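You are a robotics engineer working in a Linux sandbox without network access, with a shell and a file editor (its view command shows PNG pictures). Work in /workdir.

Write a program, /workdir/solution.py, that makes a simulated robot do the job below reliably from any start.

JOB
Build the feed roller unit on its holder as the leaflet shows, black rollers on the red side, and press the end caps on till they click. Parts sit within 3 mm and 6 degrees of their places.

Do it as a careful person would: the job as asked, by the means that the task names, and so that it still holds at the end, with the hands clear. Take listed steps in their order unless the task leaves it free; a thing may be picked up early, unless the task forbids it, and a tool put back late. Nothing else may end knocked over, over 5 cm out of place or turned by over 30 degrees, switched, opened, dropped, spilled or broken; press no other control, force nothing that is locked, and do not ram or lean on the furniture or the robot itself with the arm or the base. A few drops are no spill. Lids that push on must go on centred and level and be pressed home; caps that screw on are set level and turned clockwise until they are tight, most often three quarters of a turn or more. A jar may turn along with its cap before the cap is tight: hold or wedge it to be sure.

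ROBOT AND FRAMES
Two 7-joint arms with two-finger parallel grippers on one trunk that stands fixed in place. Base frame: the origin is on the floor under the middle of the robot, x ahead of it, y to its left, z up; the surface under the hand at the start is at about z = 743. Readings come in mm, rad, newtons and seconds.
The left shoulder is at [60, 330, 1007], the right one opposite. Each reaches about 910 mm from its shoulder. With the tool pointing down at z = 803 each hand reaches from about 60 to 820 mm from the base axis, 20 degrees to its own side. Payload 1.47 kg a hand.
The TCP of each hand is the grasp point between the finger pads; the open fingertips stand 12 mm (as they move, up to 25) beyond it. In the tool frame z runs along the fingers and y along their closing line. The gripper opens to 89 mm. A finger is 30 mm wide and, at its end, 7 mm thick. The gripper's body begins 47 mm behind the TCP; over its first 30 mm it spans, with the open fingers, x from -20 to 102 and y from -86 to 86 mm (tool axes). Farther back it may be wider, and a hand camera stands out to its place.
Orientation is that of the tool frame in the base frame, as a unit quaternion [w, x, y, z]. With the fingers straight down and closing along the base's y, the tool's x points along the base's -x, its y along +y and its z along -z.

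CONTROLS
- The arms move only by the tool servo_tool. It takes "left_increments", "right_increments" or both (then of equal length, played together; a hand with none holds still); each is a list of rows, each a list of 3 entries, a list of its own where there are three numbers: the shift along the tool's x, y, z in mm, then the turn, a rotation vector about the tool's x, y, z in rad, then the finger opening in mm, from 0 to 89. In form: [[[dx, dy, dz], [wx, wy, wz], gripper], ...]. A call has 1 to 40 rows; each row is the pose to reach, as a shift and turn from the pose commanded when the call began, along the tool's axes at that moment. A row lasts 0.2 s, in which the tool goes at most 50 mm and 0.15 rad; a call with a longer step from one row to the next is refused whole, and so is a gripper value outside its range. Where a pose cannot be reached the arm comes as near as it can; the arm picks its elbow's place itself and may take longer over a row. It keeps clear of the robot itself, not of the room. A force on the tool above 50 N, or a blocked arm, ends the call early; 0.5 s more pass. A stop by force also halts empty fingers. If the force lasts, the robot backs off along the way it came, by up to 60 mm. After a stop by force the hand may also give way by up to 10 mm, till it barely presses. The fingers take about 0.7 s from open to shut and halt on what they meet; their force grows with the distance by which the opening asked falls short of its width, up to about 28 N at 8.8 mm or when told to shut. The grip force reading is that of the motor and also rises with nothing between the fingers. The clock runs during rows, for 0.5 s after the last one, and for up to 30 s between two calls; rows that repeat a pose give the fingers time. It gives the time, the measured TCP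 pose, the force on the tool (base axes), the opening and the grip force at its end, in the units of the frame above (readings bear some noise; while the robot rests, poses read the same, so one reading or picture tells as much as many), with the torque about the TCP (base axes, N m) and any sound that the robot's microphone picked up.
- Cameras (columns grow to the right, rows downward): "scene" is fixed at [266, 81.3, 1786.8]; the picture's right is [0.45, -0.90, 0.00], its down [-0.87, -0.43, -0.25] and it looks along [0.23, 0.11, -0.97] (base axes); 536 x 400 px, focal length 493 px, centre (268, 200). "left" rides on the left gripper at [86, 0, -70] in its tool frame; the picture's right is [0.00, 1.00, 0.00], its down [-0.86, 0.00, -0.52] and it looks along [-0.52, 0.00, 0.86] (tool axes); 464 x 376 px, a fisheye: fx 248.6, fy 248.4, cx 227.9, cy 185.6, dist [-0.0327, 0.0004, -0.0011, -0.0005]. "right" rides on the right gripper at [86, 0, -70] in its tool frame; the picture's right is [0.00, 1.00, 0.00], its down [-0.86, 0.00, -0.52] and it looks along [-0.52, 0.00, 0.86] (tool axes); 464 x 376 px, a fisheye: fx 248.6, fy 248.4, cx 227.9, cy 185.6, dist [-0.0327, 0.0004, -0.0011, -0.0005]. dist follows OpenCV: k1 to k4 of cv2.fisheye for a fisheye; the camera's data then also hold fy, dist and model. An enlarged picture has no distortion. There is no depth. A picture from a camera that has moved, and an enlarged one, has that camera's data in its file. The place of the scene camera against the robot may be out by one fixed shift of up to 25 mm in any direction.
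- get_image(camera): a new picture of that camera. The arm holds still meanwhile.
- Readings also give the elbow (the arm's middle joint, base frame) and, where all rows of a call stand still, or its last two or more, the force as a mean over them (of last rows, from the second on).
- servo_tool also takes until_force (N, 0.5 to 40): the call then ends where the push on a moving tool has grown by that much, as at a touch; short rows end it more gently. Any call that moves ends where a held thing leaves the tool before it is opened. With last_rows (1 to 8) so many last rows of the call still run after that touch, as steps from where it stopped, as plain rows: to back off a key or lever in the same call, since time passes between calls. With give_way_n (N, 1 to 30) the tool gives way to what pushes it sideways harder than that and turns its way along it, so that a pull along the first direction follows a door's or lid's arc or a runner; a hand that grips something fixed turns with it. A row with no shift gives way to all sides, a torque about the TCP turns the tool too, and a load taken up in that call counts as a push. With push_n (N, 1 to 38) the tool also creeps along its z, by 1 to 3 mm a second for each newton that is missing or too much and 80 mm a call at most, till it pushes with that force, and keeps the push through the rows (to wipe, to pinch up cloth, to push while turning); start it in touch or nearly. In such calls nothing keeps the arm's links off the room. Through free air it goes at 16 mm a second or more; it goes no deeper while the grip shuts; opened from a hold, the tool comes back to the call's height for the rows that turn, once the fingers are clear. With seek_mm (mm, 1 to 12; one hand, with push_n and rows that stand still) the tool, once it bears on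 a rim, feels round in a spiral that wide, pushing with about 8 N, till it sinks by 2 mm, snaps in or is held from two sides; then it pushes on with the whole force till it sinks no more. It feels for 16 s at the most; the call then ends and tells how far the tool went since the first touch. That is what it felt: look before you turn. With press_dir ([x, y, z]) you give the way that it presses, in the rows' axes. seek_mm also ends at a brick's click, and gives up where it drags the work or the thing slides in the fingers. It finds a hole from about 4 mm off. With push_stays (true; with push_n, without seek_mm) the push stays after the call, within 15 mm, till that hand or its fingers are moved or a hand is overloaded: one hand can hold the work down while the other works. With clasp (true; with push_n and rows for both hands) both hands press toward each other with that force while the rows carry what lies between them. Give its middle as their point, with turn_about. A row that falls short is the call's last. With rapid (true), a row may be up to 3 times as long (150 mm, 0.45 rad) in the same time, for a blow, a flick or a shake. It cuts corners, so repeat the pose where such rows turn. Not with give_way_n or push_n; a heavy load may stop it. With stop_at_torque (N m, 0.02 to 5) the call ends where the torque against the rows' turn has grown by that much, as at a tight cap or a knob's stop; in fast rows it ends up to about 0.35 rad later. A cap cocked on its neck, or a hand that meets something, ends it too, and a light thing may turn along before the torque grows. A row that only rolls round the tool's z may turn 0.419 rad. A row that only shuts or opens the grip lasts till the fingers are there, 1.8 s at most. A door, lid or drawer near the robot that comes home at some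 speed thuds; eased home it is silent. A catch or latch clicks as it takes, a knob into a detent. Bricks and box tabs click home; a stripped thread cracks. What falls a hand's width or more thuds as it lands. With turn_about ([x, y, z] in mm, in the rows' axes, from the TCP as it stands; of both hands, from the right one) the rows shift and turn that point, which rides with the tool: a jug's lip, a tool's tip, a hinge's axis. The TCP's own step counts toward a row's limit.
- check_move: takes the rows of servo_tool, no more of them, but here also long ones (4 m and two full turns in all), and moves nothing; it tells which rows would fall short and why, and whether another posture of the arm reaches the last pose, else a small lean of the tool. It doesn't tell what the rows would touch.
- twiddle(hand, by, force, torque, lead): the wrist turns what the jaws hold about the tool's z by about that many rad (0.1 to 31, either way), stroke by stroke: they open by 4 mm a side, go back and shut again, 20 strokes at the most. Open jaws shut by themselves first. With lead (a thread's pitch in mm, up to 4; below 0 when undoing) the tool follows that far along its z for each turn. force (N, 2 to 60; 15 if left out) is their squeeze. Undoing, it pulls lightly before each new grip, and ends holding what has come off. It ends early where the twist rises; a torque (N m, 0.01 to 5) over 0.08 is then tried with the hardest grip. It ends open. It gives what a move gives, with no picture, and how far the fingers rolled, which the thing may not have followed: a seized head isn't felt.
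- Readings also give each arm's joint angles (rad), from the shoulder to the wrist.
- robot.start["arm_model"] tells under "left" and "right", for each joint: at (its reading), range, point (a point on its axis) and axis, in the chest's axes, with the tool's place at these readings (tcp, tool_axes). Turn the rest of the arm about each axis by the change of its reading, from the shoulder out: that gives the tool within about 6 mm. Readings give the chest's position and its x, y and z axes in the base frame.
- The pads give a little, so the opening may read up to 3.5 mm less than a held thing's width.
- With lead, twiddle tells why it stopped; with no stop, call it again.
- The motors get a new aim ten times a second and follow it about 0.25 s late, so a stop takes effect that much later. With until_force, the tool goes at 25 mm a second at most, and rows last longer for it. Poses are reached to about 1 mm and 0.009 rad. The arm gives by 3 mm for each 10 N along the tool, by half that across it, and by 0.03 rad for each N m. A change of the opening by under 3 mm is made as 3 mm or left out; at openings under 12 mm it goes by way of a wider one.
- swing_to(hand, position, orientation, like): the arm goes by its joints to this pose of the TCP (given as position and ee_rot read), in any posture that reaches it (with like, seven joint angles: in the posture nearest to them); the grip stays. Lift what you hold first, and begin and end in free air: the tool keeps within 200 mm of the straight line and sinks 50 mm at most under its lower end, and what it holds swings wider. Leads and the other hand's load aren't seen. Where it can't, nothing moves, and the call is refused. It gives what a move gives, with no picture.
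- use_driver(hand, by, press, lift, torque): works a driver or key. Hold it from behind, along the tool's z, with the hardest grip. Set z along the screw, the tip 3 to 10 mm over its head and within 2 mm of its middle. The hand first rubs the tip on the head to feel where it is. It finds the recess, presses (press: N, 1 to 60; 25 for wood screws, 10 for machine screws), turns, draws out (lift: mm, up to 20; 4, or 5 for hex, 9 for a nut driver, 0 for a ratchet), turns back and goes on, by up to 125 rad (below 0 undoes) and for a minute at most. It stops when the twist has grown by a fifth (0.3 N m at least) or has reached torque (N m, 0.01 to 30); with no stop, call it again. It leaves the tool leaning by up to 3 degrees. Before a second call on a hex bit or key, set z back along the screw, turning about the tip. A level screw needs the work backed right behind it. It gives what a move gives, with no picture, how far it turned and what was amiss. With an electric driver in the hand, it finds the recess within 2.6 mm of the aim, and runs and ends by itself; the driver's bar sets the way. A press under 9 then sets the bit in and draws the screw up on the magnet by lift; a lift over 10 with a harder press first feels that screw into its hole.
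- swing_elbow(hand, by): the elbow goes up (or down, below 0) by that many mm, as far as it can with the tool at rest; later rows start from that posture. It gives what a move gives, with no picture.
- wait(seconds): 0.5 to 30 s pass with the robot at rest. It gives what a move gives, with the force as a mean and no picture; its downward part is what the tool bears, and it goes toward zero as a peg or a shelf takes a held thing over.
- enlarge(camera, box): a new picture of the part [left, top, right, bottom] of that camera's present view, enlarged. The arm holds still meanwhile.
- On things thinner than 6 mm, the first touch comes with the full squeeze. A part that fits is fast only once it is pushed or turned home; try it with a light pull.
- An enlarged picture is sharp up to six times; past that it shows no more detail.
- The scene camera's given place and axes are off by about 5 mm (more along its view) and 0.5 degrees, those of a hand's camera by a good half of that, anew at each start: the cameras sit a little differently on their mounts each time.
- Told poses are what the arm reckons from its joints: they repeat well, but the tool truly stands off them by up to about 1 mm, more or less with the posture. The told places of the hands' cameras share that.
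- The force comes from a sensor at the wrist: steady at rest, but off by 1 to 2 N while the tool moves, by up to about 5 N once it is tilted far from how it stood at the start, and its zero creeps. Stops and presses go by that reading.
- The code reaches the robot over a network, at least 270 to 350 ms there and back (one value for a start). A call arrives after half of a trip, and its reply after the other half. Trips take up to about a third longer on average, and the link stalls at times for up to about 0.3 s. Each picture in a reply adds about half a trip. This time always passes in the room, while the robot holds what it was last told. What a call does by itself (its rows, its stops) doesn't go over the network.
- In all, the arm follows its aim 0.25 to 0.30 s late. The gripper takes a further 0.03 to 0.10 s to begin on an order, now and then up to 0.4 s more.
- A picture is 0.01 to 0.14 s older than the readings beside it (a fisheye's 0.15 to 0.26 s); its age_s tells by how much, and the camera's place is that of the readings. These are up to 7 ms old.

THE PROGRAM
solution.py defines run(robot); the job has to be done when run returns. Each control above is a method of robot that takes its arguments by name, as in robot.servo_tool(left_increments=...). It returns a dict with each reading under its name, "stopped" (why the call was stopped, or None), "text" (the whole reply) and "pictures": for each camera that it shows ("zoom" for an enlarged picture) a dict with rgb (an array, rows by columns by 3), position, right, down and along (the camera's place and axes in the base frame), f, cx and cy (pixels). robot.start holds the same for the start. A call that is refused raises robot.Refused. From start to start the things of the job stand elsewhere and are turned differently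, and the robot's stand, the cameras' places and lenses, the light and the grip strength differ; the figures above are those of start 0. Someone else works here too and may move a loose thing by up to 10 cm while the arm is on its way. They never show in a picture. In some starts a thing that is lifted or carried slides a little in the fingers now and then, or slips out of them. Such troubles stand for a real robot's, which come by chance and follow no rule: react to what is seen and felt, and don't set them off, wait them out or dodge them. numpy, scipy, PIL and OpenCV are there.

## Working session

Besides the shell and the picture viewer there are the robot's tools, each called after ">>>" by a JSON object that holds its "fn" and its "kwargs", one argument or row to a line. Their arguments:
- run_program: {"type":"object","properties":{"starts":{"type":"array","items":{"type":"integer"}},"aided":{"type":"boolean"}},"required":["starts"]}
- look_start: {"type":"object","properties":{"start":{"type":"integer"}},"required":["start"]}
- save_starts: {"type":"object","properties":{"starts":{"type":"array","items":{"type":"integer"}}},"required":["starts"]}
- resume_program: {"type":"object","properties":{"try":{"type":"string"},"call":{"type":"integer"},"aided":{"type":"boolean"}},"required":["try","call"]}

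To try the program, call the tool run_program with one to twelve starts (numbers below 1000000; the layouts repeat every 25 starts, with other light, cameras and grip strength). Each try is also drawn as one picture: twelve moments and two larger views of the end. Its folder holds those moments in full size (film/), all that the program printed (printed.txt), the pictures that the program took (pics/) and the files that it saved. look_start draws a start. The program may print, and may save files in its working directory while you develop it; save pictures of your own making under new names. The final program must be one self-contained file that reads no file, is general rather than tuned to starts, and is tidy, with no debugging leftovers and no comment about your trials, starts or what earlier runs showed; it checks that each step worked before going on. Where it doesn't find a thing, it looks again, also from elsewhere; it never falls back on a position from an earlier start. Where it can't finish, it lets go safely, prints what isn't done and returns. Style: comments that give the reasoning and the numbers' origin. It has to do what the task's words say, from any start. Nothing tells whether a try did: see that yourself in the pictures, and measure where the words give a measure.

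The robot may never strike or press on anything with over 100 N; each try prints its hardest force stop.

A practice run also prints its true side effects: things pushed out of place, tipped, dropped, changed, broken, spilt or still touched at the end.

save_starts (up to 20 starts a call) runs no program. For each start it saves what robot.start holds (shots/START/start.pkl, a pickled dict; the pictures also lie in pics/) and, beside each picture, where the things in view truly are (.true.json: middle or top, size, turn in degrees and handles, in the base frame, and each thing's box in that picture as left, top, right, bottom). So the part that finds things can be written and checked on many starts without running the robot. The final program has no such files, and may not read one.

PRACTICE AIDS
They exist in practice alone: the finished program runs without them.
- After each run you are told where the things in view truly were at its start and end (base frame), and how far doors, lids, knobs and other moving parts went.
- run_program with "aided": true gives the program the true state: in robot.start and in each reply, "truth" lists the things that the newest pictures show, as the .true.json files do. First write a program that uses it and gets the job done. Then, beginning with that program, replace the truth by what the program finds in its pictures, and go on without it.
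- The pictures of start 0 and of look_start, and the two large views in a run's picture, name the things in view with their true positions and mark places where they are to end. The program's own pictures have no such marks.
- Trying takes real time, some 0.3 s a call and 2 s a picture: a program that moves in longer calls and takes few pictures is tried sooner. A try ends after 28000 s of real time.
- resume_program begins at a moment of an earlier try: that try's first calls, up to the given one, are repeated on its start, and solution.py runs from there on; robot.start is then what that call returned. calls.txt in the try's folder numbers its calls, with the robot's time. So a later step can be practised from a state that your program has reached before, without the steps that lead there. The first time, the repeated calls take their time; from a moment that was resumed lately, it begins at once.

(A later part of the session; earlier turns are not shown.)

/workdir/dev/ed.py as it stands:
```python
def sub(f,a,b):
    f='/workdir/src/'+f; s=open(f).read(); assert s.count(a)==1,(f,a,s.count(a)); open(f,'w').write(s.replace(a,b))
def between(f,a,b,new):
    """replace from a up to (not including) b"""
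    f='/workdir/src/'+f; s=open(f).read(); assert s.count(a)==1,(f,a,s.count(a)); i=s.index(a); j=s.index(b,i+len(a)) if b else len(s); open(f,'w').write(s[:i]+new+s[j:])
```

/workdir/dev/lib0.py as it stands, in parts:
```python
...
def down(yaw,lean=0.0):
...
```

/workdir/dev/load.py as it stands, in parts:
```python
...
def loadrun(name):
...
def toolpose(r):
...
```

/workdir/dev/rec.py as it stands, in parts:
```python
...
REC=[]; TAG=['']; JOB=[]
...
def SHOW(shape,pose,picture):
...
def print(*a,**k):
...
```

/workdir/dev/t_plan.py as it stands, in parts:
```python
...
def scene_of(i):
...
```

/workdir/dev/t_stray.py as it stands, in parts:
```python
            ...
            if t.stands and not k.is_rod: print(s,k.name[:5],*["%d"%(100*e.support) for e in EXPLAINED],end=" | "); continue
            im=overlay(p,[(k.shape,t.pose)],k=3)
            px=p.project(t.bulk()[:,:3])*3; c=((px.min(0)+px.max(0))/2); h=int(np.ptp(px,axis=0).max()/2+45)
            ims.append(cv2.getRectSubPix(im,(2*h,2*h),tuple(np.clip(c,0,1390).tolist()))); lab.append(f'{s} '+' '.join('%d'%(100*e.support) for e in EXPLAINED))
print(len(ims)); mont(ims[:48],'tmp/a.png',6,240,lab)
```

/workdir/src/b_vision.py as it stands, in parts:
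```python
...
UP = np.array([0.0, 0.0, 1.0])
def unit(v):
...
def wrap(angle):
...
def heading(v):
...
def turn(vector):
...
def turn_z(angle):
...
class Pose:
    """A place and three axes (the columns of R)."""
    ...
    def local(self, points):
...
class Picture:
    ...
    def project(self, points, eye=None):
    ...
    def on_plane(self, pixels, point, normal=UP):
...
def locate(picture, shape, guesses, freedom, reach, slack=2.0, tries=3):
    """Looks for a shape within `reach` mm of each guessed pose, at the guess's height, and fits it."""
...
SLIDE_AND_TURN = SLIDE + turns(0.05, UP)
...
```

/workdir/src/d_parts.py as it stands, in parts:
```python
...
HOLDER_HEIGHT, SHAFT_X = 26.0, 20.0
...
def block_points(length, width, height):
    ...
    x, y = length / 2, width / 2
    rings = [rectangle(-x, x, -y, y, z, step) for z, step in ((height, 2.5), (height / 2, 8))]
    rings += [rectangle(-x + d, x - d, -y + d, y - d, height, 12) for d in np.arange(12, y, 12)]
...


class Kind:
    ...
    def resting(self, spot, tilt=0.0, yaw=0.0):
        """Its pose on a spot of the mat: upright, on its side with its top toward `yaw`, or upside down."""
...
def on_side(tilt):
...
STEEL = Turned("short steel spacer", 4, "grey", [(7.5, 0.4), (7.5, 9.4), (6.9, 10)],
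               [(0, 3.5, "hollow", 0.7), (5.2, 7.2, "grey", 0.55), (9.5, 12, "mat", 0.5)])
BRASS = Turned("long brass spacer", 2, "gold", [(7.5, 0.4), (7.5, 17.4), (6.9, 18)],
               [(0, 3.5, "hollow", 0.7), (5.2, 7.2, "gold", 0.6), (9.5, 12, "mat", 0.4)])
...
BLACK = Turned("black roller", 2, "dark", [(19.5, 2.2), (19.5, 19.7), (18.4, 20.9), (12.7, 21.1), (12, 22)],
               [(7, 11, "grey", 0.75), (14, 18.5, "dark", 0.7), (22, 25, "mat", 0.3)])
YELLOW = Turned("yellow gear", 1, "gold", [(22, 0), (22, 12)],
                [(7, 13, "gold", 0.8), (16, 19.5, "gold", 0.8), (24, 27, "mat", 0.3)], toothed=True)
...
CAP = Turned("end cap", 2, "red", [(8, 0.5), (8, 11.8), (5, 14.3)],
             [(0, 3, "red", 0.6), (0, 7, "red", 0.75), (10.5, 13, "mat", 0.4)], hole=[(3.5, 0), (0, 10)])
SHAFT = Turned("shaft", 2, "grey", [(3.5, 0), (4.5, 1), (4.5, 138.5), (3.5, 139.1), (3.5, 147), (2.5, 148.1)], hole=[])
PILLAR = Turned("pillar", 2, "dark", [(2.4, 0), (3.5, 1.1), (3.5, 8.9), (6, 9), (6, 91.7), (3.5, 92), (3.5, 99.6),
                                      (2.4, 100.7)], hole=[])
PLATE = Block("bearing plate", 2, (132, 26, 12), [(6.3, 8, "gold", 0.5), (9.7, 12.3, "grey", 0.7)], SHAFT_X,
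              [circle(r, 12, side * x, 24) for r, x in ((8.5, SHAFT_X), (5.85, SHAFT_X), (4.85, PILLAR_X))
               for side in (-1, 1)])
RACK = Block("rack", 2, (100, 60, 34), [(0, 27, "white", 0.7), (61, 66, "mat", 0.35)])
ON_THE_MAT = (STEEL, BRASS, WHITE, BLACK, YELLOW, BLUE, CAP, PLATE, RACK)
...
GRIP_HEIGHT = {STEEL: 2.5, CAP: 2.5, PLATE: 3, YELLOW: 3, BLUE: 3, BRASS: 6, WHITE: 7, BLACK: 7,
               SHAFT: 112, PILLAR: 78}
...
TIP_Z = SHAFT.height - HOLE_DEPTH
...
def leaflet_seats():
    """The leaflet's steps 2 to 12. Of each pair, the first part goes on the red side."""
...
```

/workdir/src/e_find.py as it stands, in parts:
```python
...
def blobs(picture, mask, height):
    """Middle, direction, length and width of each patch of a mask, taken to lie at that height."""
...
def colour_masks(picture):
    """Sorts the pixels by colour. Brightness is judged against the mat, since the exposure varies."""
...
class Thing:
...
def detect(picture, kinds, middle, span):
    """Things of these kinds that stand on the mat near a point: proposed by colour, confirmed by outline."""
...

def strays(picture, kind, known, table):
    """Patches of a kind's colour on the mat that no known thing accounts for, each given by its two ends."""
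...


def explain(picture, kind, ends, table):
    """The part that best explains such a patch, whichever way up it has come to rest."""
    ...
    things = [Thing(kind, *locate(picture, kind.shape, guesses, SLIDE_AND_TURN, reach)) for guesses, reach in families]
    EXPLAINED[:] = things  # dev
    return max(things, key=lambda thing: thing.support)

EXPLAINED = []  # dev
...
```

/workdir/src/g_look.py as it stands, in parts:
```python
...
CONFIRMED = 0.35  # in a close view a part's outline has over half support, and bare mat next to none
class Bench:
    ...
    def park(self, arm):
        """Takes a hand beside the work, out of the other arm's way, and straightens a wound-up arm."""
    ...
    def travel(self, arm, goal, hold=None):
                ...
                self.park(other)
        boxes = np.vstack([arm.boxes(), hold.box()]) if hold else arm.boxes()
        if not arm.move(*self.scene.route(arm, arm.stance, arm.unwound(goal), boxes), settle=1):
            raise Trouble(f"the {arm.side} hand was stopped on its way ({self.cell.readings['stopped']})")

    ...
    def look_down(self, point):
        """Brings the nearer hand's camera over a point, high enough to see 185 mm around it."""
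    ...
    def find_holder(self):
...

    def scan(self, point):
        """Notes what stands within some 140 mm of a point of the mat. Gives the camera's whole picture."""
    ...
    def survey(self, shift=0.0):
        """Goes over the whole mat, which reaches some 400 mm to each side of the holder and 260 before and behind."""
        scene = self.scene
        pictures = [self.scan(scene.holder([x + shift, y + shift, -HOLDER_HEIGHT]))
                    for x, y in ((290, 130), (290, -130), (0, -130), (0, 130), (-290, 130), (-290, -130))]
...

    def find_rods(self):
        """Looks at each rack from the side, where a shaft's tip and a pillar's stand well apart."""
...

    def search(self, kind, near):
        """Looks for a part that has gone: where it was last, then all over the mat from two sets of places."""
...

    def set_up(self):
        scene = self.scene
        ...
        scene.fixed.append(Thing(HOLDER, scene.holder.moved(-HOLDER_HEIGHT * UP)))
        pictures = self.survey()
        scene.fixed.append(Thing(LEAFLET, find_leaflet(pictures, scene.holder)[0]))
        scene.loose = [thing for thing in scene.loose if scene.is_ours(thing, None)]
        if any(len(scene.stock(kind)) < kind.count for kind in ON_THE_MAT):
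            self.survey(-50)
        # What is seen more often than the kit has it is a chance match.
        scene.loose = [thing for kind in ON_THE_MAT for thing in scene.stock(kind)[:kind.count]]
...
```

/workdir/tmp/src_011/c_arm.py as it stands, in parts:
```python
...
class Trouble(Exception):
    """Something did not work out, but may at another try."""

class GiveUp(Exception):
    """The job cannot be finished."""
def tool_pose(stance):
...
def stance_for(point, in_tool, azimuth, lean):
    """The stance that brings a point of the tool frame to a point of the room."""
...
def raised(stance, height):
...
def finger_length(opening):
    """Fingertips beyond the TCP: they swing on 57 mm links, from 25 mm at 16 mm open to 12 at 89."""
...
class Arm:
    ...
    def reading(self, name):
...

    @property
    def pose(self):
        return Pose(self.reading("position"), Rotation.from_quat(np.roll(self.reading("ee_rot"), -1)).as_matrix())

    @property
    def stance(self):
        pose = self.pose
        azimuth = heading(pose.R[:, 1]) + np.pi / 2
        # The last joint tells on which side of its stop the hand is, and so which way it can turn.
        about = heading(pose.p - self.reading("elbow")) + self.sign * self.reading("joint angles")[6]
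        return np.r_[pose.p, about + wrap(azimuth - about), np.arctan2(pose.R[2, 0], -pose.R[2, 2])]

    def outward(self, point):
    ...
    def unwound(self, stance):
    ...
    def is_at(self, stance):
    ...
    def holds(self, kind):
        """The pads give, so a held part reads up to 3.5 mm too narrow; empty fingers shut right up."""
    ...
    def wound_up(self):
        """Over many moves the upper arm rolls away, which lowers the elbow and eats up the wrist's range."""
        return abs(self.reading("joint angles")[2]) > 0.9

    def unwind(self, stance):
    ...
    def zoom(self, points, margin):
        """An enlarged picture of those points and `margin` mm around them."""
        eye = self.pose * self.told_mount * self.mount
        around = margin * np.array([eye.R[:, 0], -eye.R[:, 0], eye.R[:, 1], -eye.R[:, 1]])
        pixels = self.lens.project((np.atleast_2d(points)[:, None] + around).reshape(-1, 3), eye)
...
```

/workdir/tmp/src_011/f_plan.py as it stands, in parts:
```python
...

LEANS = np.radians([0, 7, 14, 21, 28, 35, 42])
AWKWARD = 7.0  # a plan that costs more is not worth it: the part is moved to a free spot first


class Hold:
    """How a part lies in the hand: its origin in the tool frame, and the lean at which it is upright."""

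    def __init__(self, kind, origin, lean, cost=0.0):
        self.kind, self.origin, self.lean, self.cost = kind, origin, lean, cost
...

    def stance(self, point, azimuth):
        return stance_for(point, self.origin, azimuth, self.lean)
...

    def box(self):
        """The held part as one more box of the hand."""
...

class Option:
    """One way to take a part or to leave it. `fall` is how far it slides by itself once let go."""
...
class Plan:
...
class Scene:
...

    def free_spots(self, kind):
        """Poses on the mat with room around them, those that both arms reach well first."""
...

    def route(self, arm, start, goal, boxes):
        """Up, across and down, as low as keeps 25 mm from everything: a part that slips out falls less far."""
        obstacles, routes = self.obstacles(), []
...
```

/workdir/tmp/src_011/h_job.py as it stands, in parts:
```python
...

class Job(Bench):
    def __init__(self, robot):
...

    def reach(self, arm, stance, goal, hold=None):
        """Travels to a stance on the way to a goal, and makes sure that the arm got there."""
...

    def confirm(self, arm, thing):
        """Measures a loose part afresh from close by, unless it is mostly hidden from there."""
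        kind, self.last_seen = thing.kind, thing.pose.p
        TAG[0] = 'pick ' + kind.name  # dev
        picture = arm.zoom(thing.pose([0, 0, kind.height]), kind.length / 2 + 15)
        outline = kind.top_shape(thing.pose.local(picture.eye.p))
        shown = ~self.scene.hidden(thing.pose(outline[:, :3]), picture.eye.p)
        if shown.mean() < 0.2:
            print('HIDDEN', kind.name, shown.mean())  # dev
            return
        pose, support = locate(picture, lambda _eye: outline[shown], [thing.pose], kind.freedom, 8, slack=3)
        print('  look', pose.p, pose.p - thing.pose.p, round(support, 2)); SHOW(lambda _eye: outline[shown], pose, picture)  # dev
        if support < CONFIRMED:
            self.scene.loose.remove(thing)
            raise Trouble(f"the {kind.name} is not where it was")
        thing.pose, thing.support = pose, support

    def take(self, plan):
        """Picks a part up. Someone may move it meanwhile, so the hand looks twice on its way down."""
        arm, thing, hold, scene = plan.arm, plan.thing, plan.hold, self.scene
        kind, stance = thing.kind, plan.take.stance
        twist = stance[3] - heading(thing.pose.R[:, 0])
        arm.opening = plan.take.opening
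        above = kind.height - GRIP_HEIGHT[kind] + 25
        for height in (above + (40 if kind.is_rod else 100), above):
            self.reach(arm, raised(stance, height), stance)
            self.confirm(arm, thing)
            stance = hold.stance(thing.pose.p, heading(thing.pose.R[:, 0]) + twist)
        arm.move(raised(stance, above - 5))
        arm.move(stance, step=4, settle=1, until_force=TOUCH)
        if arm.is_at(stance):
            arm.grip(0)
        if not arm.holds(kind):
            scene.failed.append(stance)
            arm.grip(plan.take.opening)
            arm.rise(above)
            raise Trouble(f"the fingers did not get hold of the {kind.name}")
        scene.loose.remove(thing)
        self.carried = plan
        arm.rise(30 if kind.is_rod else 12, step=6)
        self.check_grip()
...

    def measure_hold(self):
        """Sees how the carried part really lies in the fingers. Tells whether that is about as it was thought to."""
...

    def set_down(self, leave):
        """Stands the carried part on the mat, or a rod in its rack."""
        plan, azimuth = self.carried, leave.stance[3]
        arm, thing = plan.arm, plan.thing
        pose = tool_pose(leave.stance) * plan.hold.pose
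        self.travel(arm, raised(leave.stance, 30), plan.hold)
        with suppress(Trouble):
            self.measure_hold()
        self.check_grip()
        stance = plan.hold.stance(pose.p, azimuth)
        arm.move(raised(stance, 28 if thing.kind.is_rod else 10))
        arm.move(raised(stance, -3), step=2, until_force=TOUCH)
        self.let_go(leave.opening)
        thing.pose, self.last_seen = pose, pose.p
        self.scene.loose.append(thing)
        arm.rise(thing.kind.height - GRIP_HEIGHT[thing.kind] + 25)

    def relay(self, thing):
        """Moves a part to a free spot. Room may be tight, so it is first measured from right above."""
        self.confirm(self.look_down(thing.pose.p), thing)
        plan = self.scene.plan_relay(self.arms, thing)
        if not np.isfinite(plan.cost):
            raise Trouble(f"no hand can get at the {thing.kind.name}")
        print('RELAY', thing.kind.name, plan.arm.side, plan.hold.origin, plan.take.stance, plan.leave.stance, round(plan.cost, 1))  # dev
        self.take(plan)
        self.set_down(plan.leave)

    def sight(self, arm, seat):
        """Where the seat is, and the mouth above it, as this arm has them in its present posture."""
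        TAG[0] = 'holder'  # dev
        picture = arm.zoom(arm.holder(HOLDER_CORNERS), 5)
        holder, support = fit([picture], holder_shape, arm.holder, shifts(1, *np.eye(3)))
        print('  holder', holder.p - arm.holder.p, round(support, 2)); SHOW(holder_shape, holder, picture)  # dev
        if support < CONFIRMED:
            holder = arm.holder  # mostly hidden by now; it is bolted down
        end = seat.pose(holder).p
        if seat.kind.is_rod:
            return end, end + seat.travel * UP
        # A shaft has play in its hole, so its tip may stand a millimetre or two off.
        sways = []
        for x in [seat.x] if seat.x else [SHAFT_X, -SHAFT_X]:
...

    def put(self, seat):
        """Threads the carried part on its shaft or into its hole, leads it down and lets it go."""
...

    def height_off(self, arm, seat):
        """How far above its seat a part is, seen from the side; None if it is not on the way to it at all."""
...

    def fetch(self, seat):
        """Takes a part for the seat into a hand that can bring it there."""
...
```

View /workdir/tmp/a.png

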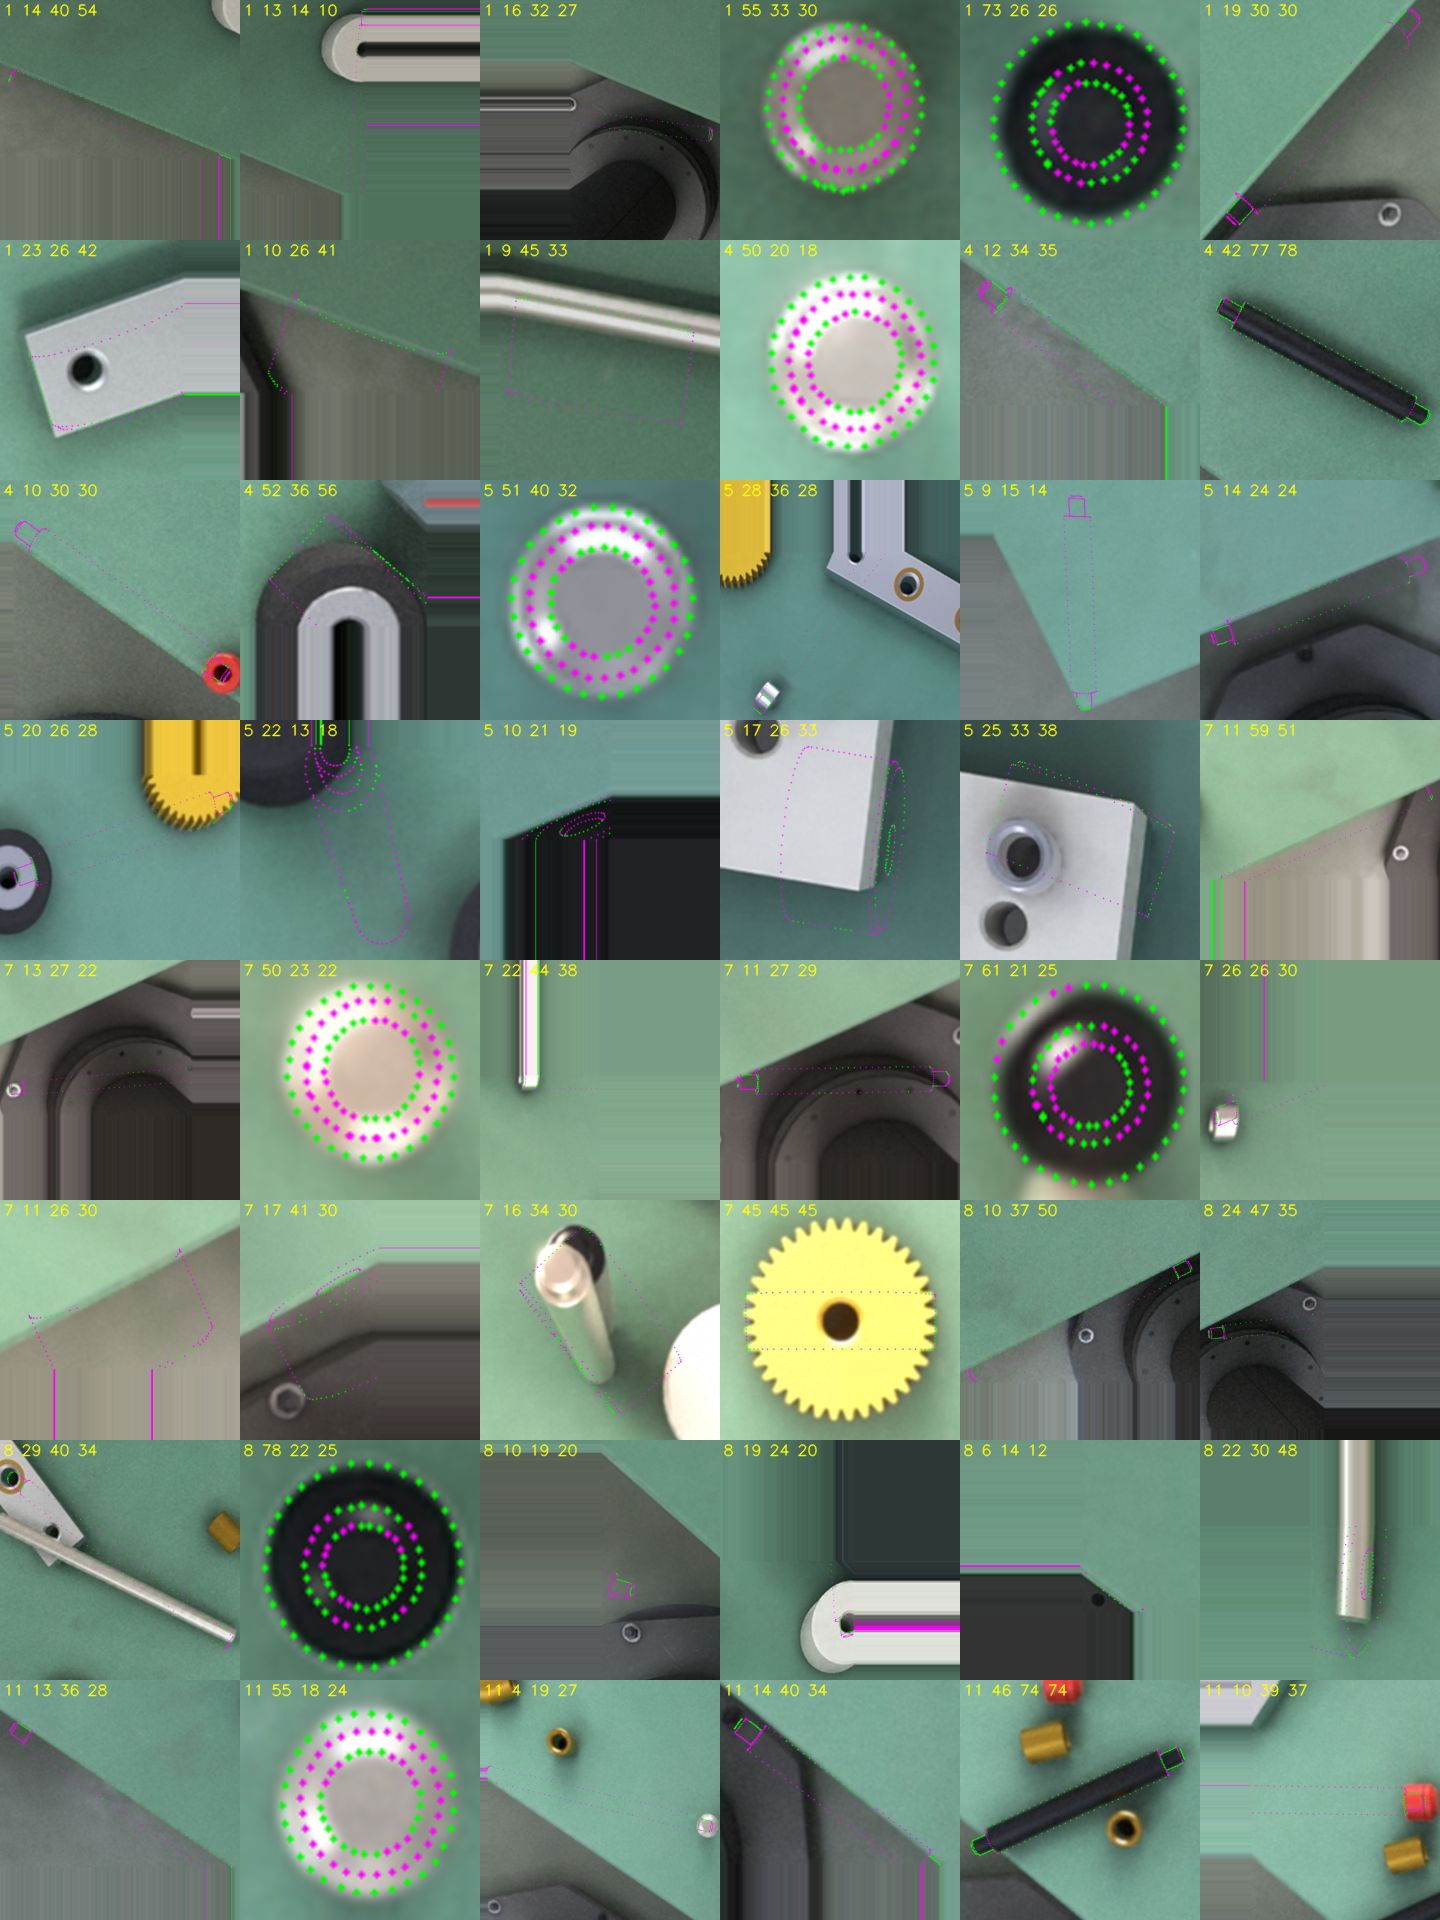

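```bash
cd /workdir && PYTHONPATH=dev python3 - <<'E'
from ed import *
sub('d_parts.py','((height, 2.5), (height / 2, 8))]','((height, 2.5), (height / 2, 8), (0, 10))]')
between('e_find.py','def strays(','def explain(','''def cover(picture, things, margin):
    """The pixels that show these things or lie within `margin` mm of them."""
    mask = np.zeros(picture.size[::-1], np.uint8)
    for thing in things:
        bulk = thing.bulk()
        hull = cv2.convexHull(np.clip(picture.project(bulk[:, :3]), -1e4, 1e4).astype(np.int32))
        scale = picture.f[0] / np.linalg.norm(bulk[:, :3].mean(0) - picture.eye.p)
        cv2.fillConvexPoly(mask, hull, 1)
        cv2.polylines(mask, [hull], True, 1, int(1 + 2 * scale * (bulk[0, 3] + margin)))
    return mask > 0


def strays(picture, kind, known, table):
    """Patches of a kind's colour and size that no known thing accounts for, each given by its two ends."""
    mask = (colour_masks(picture)[kind.colour] & ~cover(picture, known, 2)).astype(np.uint8)
    # Shiny metal mirrors the mat in streaks, which are closed up.
    mask = cv2.morphologyEx(mask, cv2.MORPH_CLOSE, np.ones((7, 7), np.uint8))
    for middle, angle, length, width in blobs(picture, mask, table + kind.width / 2):
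        if width > 4 and 7 < length < 1.6 * max(kind.width, kind.height):
            yield middle + np.outer([-0.5, 0.5], length * turn_z(angle)[:, 0])


''')
sub('e_find.py','def explain(picture, kind, ends, table):','def explain(picture, kind, ends, known, table):')
sub('e_find.py','''    EXPLAINED[:] = things  # dev
''','''    # Half an outline fits on any edge, such as the table's. A real part also hides the mat, and has it all around.
    mat, free = colour_masks(picture)["mat"], ~cover(picture, known, 2)
    for thing in things:
        inside = cover(picture, [thing], 0)
        around = cover(picture, [thing], 6) & ~cover(picture, [thing], 2) & free
        thing.support *= (inside & free & ~mat).sum() / (inside.sum() + 1) * (mat[around].sum() / (around.sum() + 1)) ** 2
    EXPLAINED[:] = things  # dev
''')

# ---- planning
between('f_plan.py','LEANS = ','class Hold','''LEANS = np.radians([0, 7, 14, 21, 28, 35, 42])
# A quarter turn between these leans stands a fallen part up. At the first the camera clears the mat
# by 16 mm, at the second the box on the hand's back clears it by 22.
BACK, AHEAD = np.radians([-33, 57])
AWKWARD = 7.0  # a plan that costs more is not worth it: the part is moved to a free spot first


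''')
between('f_plan.py','    def stance(self, point, azimuth):','    def box(self):','''    def stance(self, point, azimuth, tilt=0.0):
        """The stance that has the part at a point, with its top tilted ahead by that much."""
        return stance_for(point, self.origin, azimuth, wrap(self.lean - tilt))

    def stances(self, pose, holder):
        """A plate or a lying part is held across its width; others from any side, square to the holder among them."""
        tilt = pose.tilt()
        count, axes = (2, pose.R) if self.kind is PLATE else (24, holder.R)
        ways = [(heading(axes[:, 0]) + 2 * np.pi * i / count, tilt) for i in range(count)]
        if on_side(tilt):
            ways = [(heading(side * pose.R[:, 2]), side * tilt) for side in (1, -1)]
        return [stance for stance in (self.stance(pose.p, *way) for way in ways) if BACK - 0.01 < stance[4] < AHEAD + 0.01]

''')
sub('f_plan.py','''class Option:''','''def fallen_grasp(kind, lean, tilt, cost=0.0):
    """The hold on a part whose top is tilted ahead by a quarter or a half turn.

    The fingertips' lower corner stays 1.2 mm over the mat. The part's middle lies only 2 to 5 mm inside
    their edge, so that it has not far to drop when, after a quarter turn, the other corner meets the mat.
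    """
    depth, slope = (kind.width if on_side(tilt) else kind.height) / 2 - 1.2, max(abs(np.sin(lean)), 1e-3)
    along = min((depth - 2 * np.cos(lean)) / slope, 15)
    inside = min((depth - along * slope) / np.cos(lean), 5)
    point = np.array([np.copysign(15 - along, -lean), 0, finger_length(kind.width) - inside])
    axis = tool_pose([0, 0, 0, 0, lean + tilt]).R[2]
    return Hold(kind, point - axis * (GRIP_HEIGHT[kind] if kind.is_rod else kind.height / 2), wrap(lean + tilt), cost)


def relay_holds(thing):
    """Ways to take a thing for a move on the mat: (its pose, the hold, its tilt when it is set down)."""
    kind, poses = thing.kind, [thing.pose]
    if thing.stands:
        # By the very edge of the fingers, a part can be taken even from right beside the holder.
        offsets = (0, -20, 20, -40, 40) if kind is PLATE else (0, -6, 6, -9, 9, -12, 12)
        return [(thing.pose, hold, 0.0) for hold in holds(kind, offsets)]
    tilt = np.pi / 2 if on_side(thing.pose.tilt()) else np.pi
    if kind not in (CAP, SHAFT):  # the others are alike at both ends
        poses.append(thing.pose * Pose(kind.height * UP, turn([np.pi, 0, 0])))
    ways = [(fallen_grasp(kind, BACK, tilt), tilt - np.pi / 2), (fallen_grasp(kind, AHEAD, -tilt), tilt - np.pi / 2)]
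    # Where there is no room for such leans, the part is first moved as it lies.
    ways += [(fallen_grasp(kind, lean, side * tilt, 5 + 4 * lean), tilt) for lean in LEANS for side in (1, -1)]
    return [(pose, *way) for way in ways for pose in poses]


class Option:''')
between('f_plan.py','    def free_spots(self, kind):','    def route(','''    def free_spots(self, kind, tilt=0.0):
        """Some poses on the mat with room around them, those that both arms reach well first.

        They keep 80 mm from the table's front edge, in case the part rolls.
        """
        obstacles, spots = cKDTree(self.obstacles()[:, :2]), []
        for x in np.arange(-300, 301, 20):
            for y in np.arange(-100, 181, 20):
                for quarter in range(4 if on_side(tilt) else 1):
                    pose = self.holder * kind.resting([x, y, -HOLDER_HEIGHT], tilt, quarter * np.pi / 2)
                    room = obstacles.query(pose(kind.bulk[:, :3])[:, :2])[0].min()
                    if room > 25:
                        spots.append((np.hypot(pose.p[0] - 500, pose.p[1]) - 5 * min(room, 60), pose))
        return [pose for _, pose in sorted(spots, key=lambda spot: spot[0])][:100:5]

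    def plan_relay(self, arms, thing):
        """A way to bring a thing to a free spot: when it has fallen over, or no one hand can take it all the way."""
        best, obstacles, ways = Option(np.inf), self.obstacles(thing), relay_holds(thing)
        spots = {tilt: self.free_spots(thing.kind, tilt) for tilt in {way[2] for way in ways}}
        for pose, hold, tilt in ways:
            for arm in arms:
                take = self.at_mat(arm, hold, pose, obstacles) if hold.cost < best.cost else best
                if hold.cost + take.cost < best.cost:
                    leaves = (self.at_mat(arm, hold, spot, obstacles) for spot in spots[tilt])
                    plan = Plan(arm, thing, hold, take, next((o for o in leaves if o.cost < 2), Option(np.inf)))
                    if plan.cost < best.cost:
                        best, thing.pose = plan, pose
        return best

''')
s=open('src/f_plan.py').read()
open('src/f_plan.py','w').write(s.replace('''"""Up, across and down, as low as keeps 25 mm from everything: a part that slips out falls less far."""''','''"""Up, across and down, as low as keeps 25 mm from everything."""''')+'''
    def low_route(self, arm, start, goal, boxes):
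        """A route that climbs to a high goal late: a part that slips out from up there may bounce off the table."""
        halts = np.linspace(start, goal, 9)[1:]
        halts[:, 2] = start[2] + 20
        up, over, _ = max((self.route(arm, start, halt, boxes) for halt in halts),
                          key=lambda leg: np.linalg.norm(leg[1][:2] - start[:2]) * (goal[2] - leg[1][2]))
        if over[2] > goal[2] - 30:
            return self.route(arm, start, goal, boxes)
        return [up, over] + self.route(arm, over, goal, boxes)
''')

# ---- looking
sub('g_look.py','''        boxes = np.vstack([arm.boxes(), hold.box()]) if hold else arm.boxes()
        if not arm.move(*self.scene.route(arm, arm.stance, arm.unwound(goal), boxes), settle=1):
''','''        if hold:
            route = self.scene.low_route(arm, arm.stance, arm.unwound(goal), np.vstack([arm.boxes(), hold.box()]))
        else:
            route = self.scene.route(arm, arm.stance, arm.unwound(goal), arm.boxes())
        if not arm.move(*route, settle=1):
''')
between('g_look.py','    def scan(self, point):','    def find_rods(','''    def scan(self, point, lost=None):
        """Notes what stands within some 140 mm of a point of the mat, and parts of the lost kind however they lie.

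        Gives the camera's whole picture.
        """
        scene, arm = self.scene, self.look_down(point)
        whole, before = arm.snapshot(), list(scene.loose)
        tiles = [arm.zoom(point + scene.holder.R @ [x, y, 0], 115) for x in (-72, 72) for y in (-65, 65)]
        for tile in tiles:
            for thing in detect(tile, ON_THE_MAT, tile.on_plane(tile.size / 2, scene.table * UP), 140):
                if scene.is_ours(thing, tile):
                    scene.note(thing)
        if isinstance(lost, Turned):
            known = [thing for thing in scene.loose if thing.kind is not lost or thing in before]
            self.find_strays(arm, tiles, lost, scene.fixed + known)
        return whole

    def find_strays(self, arm, tiles, kind, known):
        """Takes a close look at each patch of a kind's colour that is new."""
        scene, seen = self.scene, []
        patches = [ends for tile in tiles for ends in strays(tile, kind, known, scene.table)]
        # Of the overlapping tiles' views of a patch, the longest is the one that is not cut off.
        for ends in sorted(patches, key=lambda ends: -np.linalg.norm(ends[1] - ends[0])):
            spot = np.r_[ends.mean(0)[:2], scene.table]
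            if any(np.linalg.norm(spot - other) < 10 for other in seen) or not scene.is_ours(Thing(CAP, Pose(spot)), None):
                continue
            seen.append(spot)
            TAG[0] = 'stray ' + kind.name  # dev
            picture = arm.zoom(ends, max(kind.height - np.linalg.norm(ends[1] - ends[0]), kind.width / 2) + 12)
            thing = explain(picture, kind, ends, known, scene.table)
            print('STRAY', kind.name, spot, [round(t.support, 2) for t in EXPLAINED]); SHOW(kind.shape, thing.pose, picture); REC[-1]['ends'] = ends  # dev
            if thing.support > 0.25:
                scene.loose = [t for t in scene.loose if t in known or np.linalg.norm(t.pose.p - spot) > kind.width]
                scene.loose.append(thing)
                known = known + [thing]

    def places(self, shift=0.0):
        """Places for scans of the whole mat, which reaches 400 mm to each side of the holder and 260 before and behind."""
        return [self.scene.holder([x + shift, y + shift, -HOLDER_HEIGHT])
                for x, y in ((290, 130), (290, -130), (0, -130), (0, 130), (-290, 130), (-290, -130))]

''')
between('g_look.py','    def search(self, kind, near):','    def set_up(','''    def search(self, kind, count, near):
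        """Looks till `count` parts of a kind are known: near a point, then all over the mat from two sets of places."""
        scene, places = self.scene, [np.r_[near[:2], self.scene.table]]
        for shift in (0, -50):
            places += sorted(self.places(shift), key=lambda place: np.linalg.norm(place - near))
        if kind.is_rod and len(scene.stock(kind)) < count:
            self.find_rods()
        for place in places:
            if len(scene.stock(kind)) < count:
                racks = scene.stock(RACK)
                self.scan(place, kind)
                if kind.is_rod and len(scene.stock(RACK)) > len(racks):
                    self.find_rods()

''')
sub('g_look.py','''        pictures = self.survey()
''','''        pictures = [self.scan(place) for place in self.places()]
''')
sub('g_look.py','''        if any(len(scene.stock(kind)) < kind.count for kind in ON_THE_MAT):
            self.survey(-50)
''','''        for place in self.places(-50):
            if any(len(scene.stock(kind)) < kind.count for kind in ON_THE_MAT):
                self.scan(place)
        print('SURVEY', [(t.kind.name[:7], t.pose.p[:2].round().tolist(), round(t.support, 2)) for t in scene.loose])  # dev
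''')
sub('c_arm.py','''        about = heading(pose.p - self.reading("elbow")) + self.sign * self.reading("joint angles")[6]
''','''        about = heading(pose.p - self.reading("elbow")) + self.sign * self.reading("joint angles")[[4, 6]].sum()
''')
E
python3 - <<'E'
import re,numpy as np,glob,sys
sys.path.insert(0,'/workdir/dev')
from load import *
for h,sg in (('left',1),('right',-1)):
    A=[]
    for s in (1,4,5):
        for r in loadrun(f'012_start{s}')['rec']:
            if r['hand']==h:
                P=toolpose(r); q=r['read'][h+'_joint angles']
                A.append((q[4],wrap(heading(P.R[:,1])+np.pi/2-heading(P.p-r['read'][h+'_elbow'])-sg*q[6])))
    A=np.array(A); print(h,np.polyfit(A[:,0],A[:,1],1),A.min(0),A.max(0))
E
python3 dev/t_stray.py shaft pillar roller blue yellow brass cap steel | cut -c1-2500
```

```text
left [0.38 0.  ] [-0.55 -0.49] [0.53 0.54]
right [-0.35 -0.01] [-1.08 -0.6 ] [1.  0.6]Traceback (most recent call last):
  File "/workdir/dev/t_stray.py", line 12, in <module>
    t=explain(p,k,ends,z)
TypeError: explain() missing 1 required positional argument: 'table'
```

```bash
cd /workdir && PYTHONPATH=dev python3 - <<'E'
from ed import *
sub('c_arm.py','''class GiveUp(Exception):''','''class Slip(Trouble):
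    """A part has left the fingers."""


class GiveUp(Exception):''')
sub('c_arm.py','''    @property
    def stance(self):''','''    @property
    def eye(self):
        return self.pose * self.told_mount * self.mount

    @property
    def stance(self):''')
sub('c_arm.py','''        eye = self.pose * self.told_mount * self.mount
''','''        eye = self.eye
''')
sub('c_arm.py','''        # The last joint tells on which side of its stop the hand is, and so which way it can turn.''','''        # The wrist's rolls tell on which side of its stop the hand is, and so which way it can turn.''')
sub('c_arm.py','''        return abs(self.reading("joint angles")[2]) > 0.9
''','''        return np.any(np.abs(self.reading("joint angles")[[2, 4]]) > [0.9, 1.5])
''')
between('h_job.py','class Job(Bench):','    def reach(','''def headroom(thing):
    """How far a hand has to rise from its grip on a part for its fingertips to be well over it."""
    return 25 + (thing.kind.height - GRIP_HEIGHT[thing.kind] if thing.stands else thing.kind.width)


class Job(Bench):
    def __init__(self, robot):
        super().__init__(robot)
        self.seats = leaflet_seats()  # those that are still to be filled
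        self.carried = None  # the plan of the part that is in a hand
        self.latest = None  # the loose part that is being worked on

''')
between('h_job.py','    def confirm(','    def measure_hold(','''    def confirm(self, arm, thing):
        """Measures a loose part afresh from close by, unless it is hidden from there or seen at too flat an angle."""
        kind, self.latest = thing.kind, thing
        outline = (kind.top_shape if thing.stands else kind.shape)(thing.pose.local(arm.eye.p))
        points = thing.pose(outline[:, :3])
        shown = ~self.scene.hidden(points, arm.eye.p)
        if shown.mean() < 0.2 or unit(arm.eye.p - points.mean(0))[2] < 0.55:
            return
        TAG[0] = 'pick ' + kind.name + ('' if thing.stands else ' fallen')  # dev
        picture = arm.zoom(points, 15)
        pose, support = locate(picture, lambda _eye: outline[shown], [thing.pose], SLIDE_AND_TURN, 8, slack=3)
        print('  look', pose.p, pose.p - thing.pose.p, round(support, 2)); SHOW(lambda _eye: outline[shown], pose, picture)  # dev
        if support > CONFIRMED:
            thing.pose, thing.support = pose, support
        elif thing.stands:  # the flanks of a lying part may mirror the mat too well to be seen
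            self.scene.loose.remove(thing)
            raise Trouble(f"the {kind.name} is not where it was")

    def take(self, plan):
        """Picks a part up. Someone may move it meanwhile, so the hand looks twice on its way down."""
        arm, thing, scene = plan.arm, plan.thing, self.scene
        kind, stance, above = thing.kind, plan.take.stance, headroom(thing)
        twist = stance[3] - heading(thing.pose.R[:, 1])
        arm.opening = plan.take.opening
        for height in (above + (40 if kind.is_rod and thing.stands else 100), above):
            self.reach(arm, raised(stance, height), stance)
            self.confirm(arm, thing)
            stance = stance_for(thing.pose.p, plan.hold.origin, heading(thing.pose.R[:, 1]) + twist, stance[4])
        arm.move(raised(stance, above - 5))
        arm.move(stance, step=4, settle=1, until_force=TOUCH)
        if arm.is_at(stance):
            arm.grip(0)
        scene.loose.remove(thing)
        if not arm.holds(kind):
            scene.failed.append(stance)
            arm.grip(plan.take.opening)
            arm.rise(above)
            raise Trouble(f"the fingers did not get hold of the {kind.name}")
        self.carried = plan
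        if not thing.stands:
            arm.rise(80)  # room for the turn
        else:
            arm.rise(30 if kind.is_rod else 12, step=6)
        self.check_grip()

    def check_grip(self):
        if not self.carried.arm.holds(self.carried.thing.kind):
            raise Slip(f"the {self.carried.thing.kind.name} slipped out of the fingers")

''')
between('h_job.py','    def set_down(','    def sight(','''    def set_down(self, leave):
        """Puts the carried part on the mat."""
        plan, stance = self.carried, leave.stance
        arm, thing, kind = plan.arm, plan.thing, plan.thing.kind
        stood, thing.pose = thing.stands, tool_pose(stance) * plan.hold.pose
        self.reach(arm, raised(stance, 35), stance, plan.hold)
        if thing.stands and (stood or kind.is_rod):
            with suppress(Trouble):
                self.measure_hold()
            stance = plan.hold.stance(thing.pose.p, stance[3])
        self.check_grip()
        # After a quarter turn, the fingertips come to the mat before the part does.
        tips = tool_pose(stance)([(x, 0, finger_length(kind.width)) for x in (-15, 15)])[:, 2].min()
        lowest = raised(stance, max(-1.5, self.scene.table + 1 - tips))
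        arm.move(raised(lowest, 10))
        arm.move(lowest, step=2, until_force=TOUCH)
        self.let_go(leave.opening)
        arm.rise(headroom(thing))
        if stood:
            self.scene.loose.append(thing)
        else:
            self.find_again(thing)

    def find_again(self, thing):
        """Looks for a part that has got away. Tells whether all that are needed of its kind are now known."""
        needed = sum(seat.kind is thing.kind for seat in self.seats)
        self.search(thing.kind, needed, thing.pose([0, 0, thing.kind.height / 2]))
        return len(self.scene.stock(thing.kind)) >= needed

    def relay(self, thing):
        """Moves a part to a free spot, if a hand can. Room may be tight, so it is first measured from right above."""
        if thing.stands:
            self.confirm(self.look_down(thing.pose.p), thing)
        plan = self.scene.plan_relay(self.arms, thing)
        print('RELAY', thing.kind.name, *([plan.arm.side, plan.hold.origin, plan.take.stance, plan.leave.stance] if np.isfinite(plan.cost) else []), round(plan.cost, 1))  # dev
        if np.isfinite(plan.cost):
            self.take(plan)
            self.set_down(plan.leave)

    def make_room(self):
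        """Moves the parts that stand awkwardly, while nothing is built that would be in the hand's way."""
        for thing in self.scene.awkward(self.arms, self.seats):
            self.relay(thing)

    def stand_up(self):
        """Stands fallen parts up. A cap on its head takes two quarter turns, and a part may topple again."""
        for _ in range(6):
            fallen = [thing for thing in self.scene.loose if not thing.stands]
            if fallen:
                self.relay(fallen[0])

''')
between('h_job.py','    def put(self, seat):','    def height_off(','''    def thread(self, seat, mouth, end, fall):
        """Brings the carried part onto its shaft or into its hole, and leads it down till `fall` is left."""
        arm = self.carried.arm
        arm.move(raised(mouth, arm.pose.p[2] - mouth[2]), raised(mouth, 6), settle=1)
        self.check_grip()
        arm.move(raised(mouth, 3), settle=1)
        self.check_grip()
        # 13 mm takes a part past the shaft's thin tip and onto its full width.
        if not (arm.is_at(raised(mouth, 3))
                and self.feel_down(raised(mouth, -min(13, seat.travel - 3)), 1.5, TOUCH, FEELERS)):
            arm.rise(30, step=5)
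            raise Trouble(f"the {seat.kind.name} does not go on")
        if seat.travel > 16:
            self.feel_down(raised(end, max(fall, 3)), 5, 2 * TOUCH, FEELERS[:5])
        if not fall:
            arm.move(raised(end, -1.5), step=1, until_force=TOUCH)
        print('  put left', round(arm.pose.p[2] - end[2], 1), 'planned', fall)  # dev

    def put(self, seat):
        """Puts the carried part on. Tells whether the fingers had it till the end."""
        plan, scene = self.carried, self.scene
        arm, leave = plan.arm, plan.leave
        for _ in range(4):
            self.reach(arm, sighting_stance(arm, leave.stance, seat), leave.stance, plan.hold)
            if self.measure_hold():
                break
            leave = scene.at_seat(arm, plan.hold, seat, scene.obstacles())
            if not np.isfinite(leave.cost):
                raise Trouble(f"the {seat.kind.name} has slid too far in the fingers")
        scene.failed.append(leave.stance)
        end, mouth = (plan.hold.stance(point, leave.stance[3]) for point in self.sight(arm, seat))
        with suppress(Slip):  # from here on, a part that slips out may still end on its seat
            self.thread(seat, mouth, end, leave.fall)
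        led = arm.holds(seat.kind)
        self.let_go(leave.opening)
        self.latest = None
        arm.rise(arm.holder.p[2] + TIP_Z + 45 - arm.pose.p[2])
        return led

''')
between('h_job.py','    def fetch(self, seat):',None,'''    def bring(self, seat):
        """Fetches a part and puts it on. Gives the arm that did it, and whether it led the part till the end."""
        scene, kind = self.scene, seat.kind
        self.search(kind, 1, scene.holder.p)
        self.stand_up()
        if not scene.stock(kind):
            raise GiveUp(f"no {kind.name} is to be seen")
        plan = scene.plan(self.arms, scene.stock(kind), seat)
        if plan.cost > AWKWARD + (20 if kind.is_rod else 3):
            self.relay(plan.thing if np.isfinite(plan.cost) else scene.stock(kind)[0])
            plan = scene.plan(self.arms, scene.stock(kind), seat)
        if not np.isfinite(plan.cost):
            raise Trouble(f"no hand can bring the {kind.name} to the holder")
        print('SEAT', seat.name, plan.arm.side, plan.take.stance, plan.leave.stance, plan.leave.fall, round(plan.cost, 1), 't', self.cell.readings['clock'])  # dev
        self.take(plan)
        return plan.arm, self.put(seat)

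    def empty_hand(self):
        """Sets down what a hand still holds: on a free spot, or else where it came from."""
        plan, scene = self.carried, self.scene
        for last_try in (False, False, True):
            if self.carried and plan.arm.holds(plan.thing.kind):
                leave = cheapest(scene.at_mat(plan.arm, plan.hold, spot, scene.obstacles())
                                 for spot in scene.free_spots(plan.thing.kind))
                with suppress(Trouble):
                    self.set_down(plan.take if last_try or not np.isfinite(leave.cost) else leave)
        if self.carried:
            plan.thing.pose = plan.arm.pose * plan.hold.pose
            self.let_go(plan.take.opening)
            print('LOST', plan.thing.kind.name, plan.thing.pose.p - scene.table * UP); TAG[0] = 'lost'; plan.arm.snapshot()  # dev

    def persist(self, step, *arguments):
        """Does a step. After a trouble it empties the hand, finds the part again and starts anew."""
        for _ in range(7):
            try:
                return step(*arguments)
            except Trouble as trouble:
                print(f"Trying again, since {trouble}.")
                with suppress(Trouble):
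                    self.empty_hand()
                    if self.latest:
                        self.find_again(self.latest)
        raise GiveUp("a step failed again and again")

    def fill(self, seat):
        scene, part = self.scene, Thing(seat.kind, seat.pose(self.scene.holder))
        for _ in range(4):
            arm, led = self.persist(self.bring, seat)
            scene.fixed.append(part)
            height = self.persist(self.height_off, arm, seat)
            if height is not None:
                if height > 5.5:
                    raise GiveUp(f"the {seat.kind.name} sticks {height:.0f} mm above its seat")
                return
            print('UNSEEN', seat.name, led)  # dev
            if not self.persist(self.find_again, part):
                if not led:
                    raise GiveUp(f"the {seat.kind.name} slipped out and is nowhere to be seen")
                return  # it was felt going on and lies nowhere else, so it is only hard to see
            scene.fixed.remove(part)
        raise GiveUp(f"the {seat.kind.name} does not stay on")

    def build(self):
        self.persist(self.set_up)
        with suppress(GiveUp):  # a part that cannot be moved now gets another try in its turn
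            self.persist(self.make_room)
        while self.seats:
            seat, clicks = self.seats[0], self.cell.clicks
            self.fill(seat)
            if seat.kind is CAP:
                for _ in range(3):
                    if self.cell.clicks == clicks:
                        self.persist(self.press_cap, seat)
                if self.cell.clicks == clicks:
                    raise GiveUp("the cap does not click")
            self.seats.pop(0)


def run(robot):
    job = Job(robot)
    JOB.append(job)  # dev
    try:
        job.build()
        print("The feed roller unit is built, and both end caps clicked.")
    except GiveUp as reason:
        print(f"Stopped: {reason}. Not done: " + "; ".join(seat.name for seat in job.seats))
    for arm in job.arms:
        with suppress(Trouble):
            job.park(arm)
''')
sub('g_look.py','''        scene = self.scene
        self.find_holder()''','''        scene = self.scene = Scene()
        self.find_holder()''')
sub('f_plan.py','''            for arm in arms:
                if hold.cost + 0.5 < best.cost:''','''            for arm in arms:
                if things and hold.cost + 0.5 < best.cost:''')
E
sed -i 's/explain(p,k,ends,z)/explain(p,k,ends,known,z)/; s/            im=overlay/            if t.support<0.15: print("-",end=""); continue\n            im=overlay/; s/6,240,lab/8,170,lab/' dev/t_stray.py; python3 dev/t_stray.py shaft pillar roller blue yellow brass cap steel | tr '|' '\n' | sed 's/-//g' | awk '{print $2,$3,$4,$5}' | sort -k1,1 -k2,2n | awk '!s[$1]++' | tr '\n' '|'
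cat > dev/t_fall.py <<'E'
from t_plan import *
rng=np.random.default_rng(int(sys.argv[1]))
for n in range(int(sys.argv[2])):
    i=rng.integers(25); S,arms=scene_of(i)
    k=[STEEL,BRASS,CAP,CAP,SHAFT,PILLAR,BLACK,YELLOW][n%8]; tilt=np.pi if n%8==3 else np.pi/2
    S.fixed+=[Thing(s.kind,s.pose(S.holder)) for s in leaflet_seats()[:3]]
    S.loose=[t for t in S.loose if t.kind in (RACK,PILLAR) or (t.kind is not SHAFT and rng.random()<0.6)]
    ob=cKDTree(S.obstacles()[:,:2])
    while True:
        xy=[rng.uniform(-250,250),rng.uniform(-140,200)]
        t=Thing(k,S.holder*k.resting([*xy,-26],tilt,rng.uniform(0,6.28)))
        if ob.query(t.bulk()[:,:2])[0].min()>10: break
    S.loose.append(t); t0=time.time(); out=[]
    for j in range(5):
        if t.stands: break
        r=S.plan_relay(arms,t)
        if not np.isfinite(r.cost): out.append('NONE'); break
        d=lambda s:'%d/%d'%(np.degrees(wrap(s[3]-r.arm.outward(s))),np.degrees(s[4]))
        out.append('%s %s>%s %.1f'%(r.arm.side[0],d(r.take.stance),d(r.leave.stance),r.cost))
        t.pose=tool_pose(r.leave.stance)*r.hold.pose
    print(i,k.name[:6],np.round(xy),'%.0fs'%(time.time()-t0),' ; '.join(out),flush=True)
E
cd dev && python3 t_fall.py 0 32
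```

```text
   |black 43 11 15|blue 0 0 0|end c 55 36|long 57 29 29|short 0 0 0|white 0 0 0|yello 45 7 7|21 short  [-233.  108.] 0s r -47/-32>18/57 0.6
15 long b [-56. -94.] 0s NONE
21 end ca [-221.  -26.] 0s r -54/57>-84/-32 1.0
13 end ca [248. 183.] 0s l -64/-32>30/57 0.7 ; l 28/-32>-11/57 0.9
20 shaft [-176.  191.] 0s r 35/-32>-1/56 1.5
18 pillar [-236.  105.] 0s r -77/-32>2/57 1.0
2 black  [-137.  -98.] 0s r 2/6>62/6 8.1 ; r 61/-33>-7/57 1.1
18 yellow [-42. 142.] 0s r 74/-32>21/57 1.1
2 short  [138. -35.] 0s l 26/13>-59/13 8.3 ; l -58/-32>17/57 1.1
9 long b [124. 153.] 0s l 32/57>-64/-33 0.9
14 end ca [  36. -138.] 0s l 33/13>-46/13 7.2 ; l -45/-32>-17/57 0.9
3 end ca [ 113. -110.] 0s l 62/-32>46/57 2.9 ; l 44/0>-39/0 6.2 ; r 69/57>73/-32 1.3
24 shaft [-91. 102.] 0s r 62/57>64/-32 2.1
21 pillar [141.  25.] 0s l -92/-32>4/57 2.8
0 black  [-250.  113.] 0s r 20/-32>5/57 0.9
21 yellow [182.  99.] 0s r -43/57>-83/-32 1.6
6 short  [198.  58.] 0s l -62/57>-71/-32 1.6
19 long b [-186.  107.] 0s r 12/57>56/-32 0.9
24 end ca [ 28. -64.] 0s NONE
4 end ca [45. 97.] 0s l -123/-32>20/57 2.3 ; r -49/-32>-46/57 2.3
4 shaft [ 238. -103.] 0s NONE
7 pillar [ 90. 145.] 0s l 38/57>-65/-32 2.0
21 black  [-163.   59.] 0s r 48/57>-74/-32 0.9
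17 yellow [-165.   56.] 0s r -84/-32>22/57 1.2
0 short  [236.  88.] 0s l 107/-32>13/57 1.0
16 long b [-56. -84.] 0s r 23/0>-47/0 7.8 ; l 29/57>-66/-32 1.0
23 end ca [62. 61.] 0s NONE
22 end ca [-119. -136.] 0s r -110/-32>-40/57 2.2 ; l 35/13>-61/13 7.1 ; l -60/-32>20/57 1.0
5 shaft [131.  69.] 0s r -14/57>60/-32 1.1
4 pillar [184. -33.] 0s r 52/27>-45/27 9.4 ; r -50/57>58/-32 1.1
9 black  [34. 74.] 0s r 13/57>52/-33 5.9
14 yellow [-139.  -44.] 0s r 45/-32>-18/57 3.0
```

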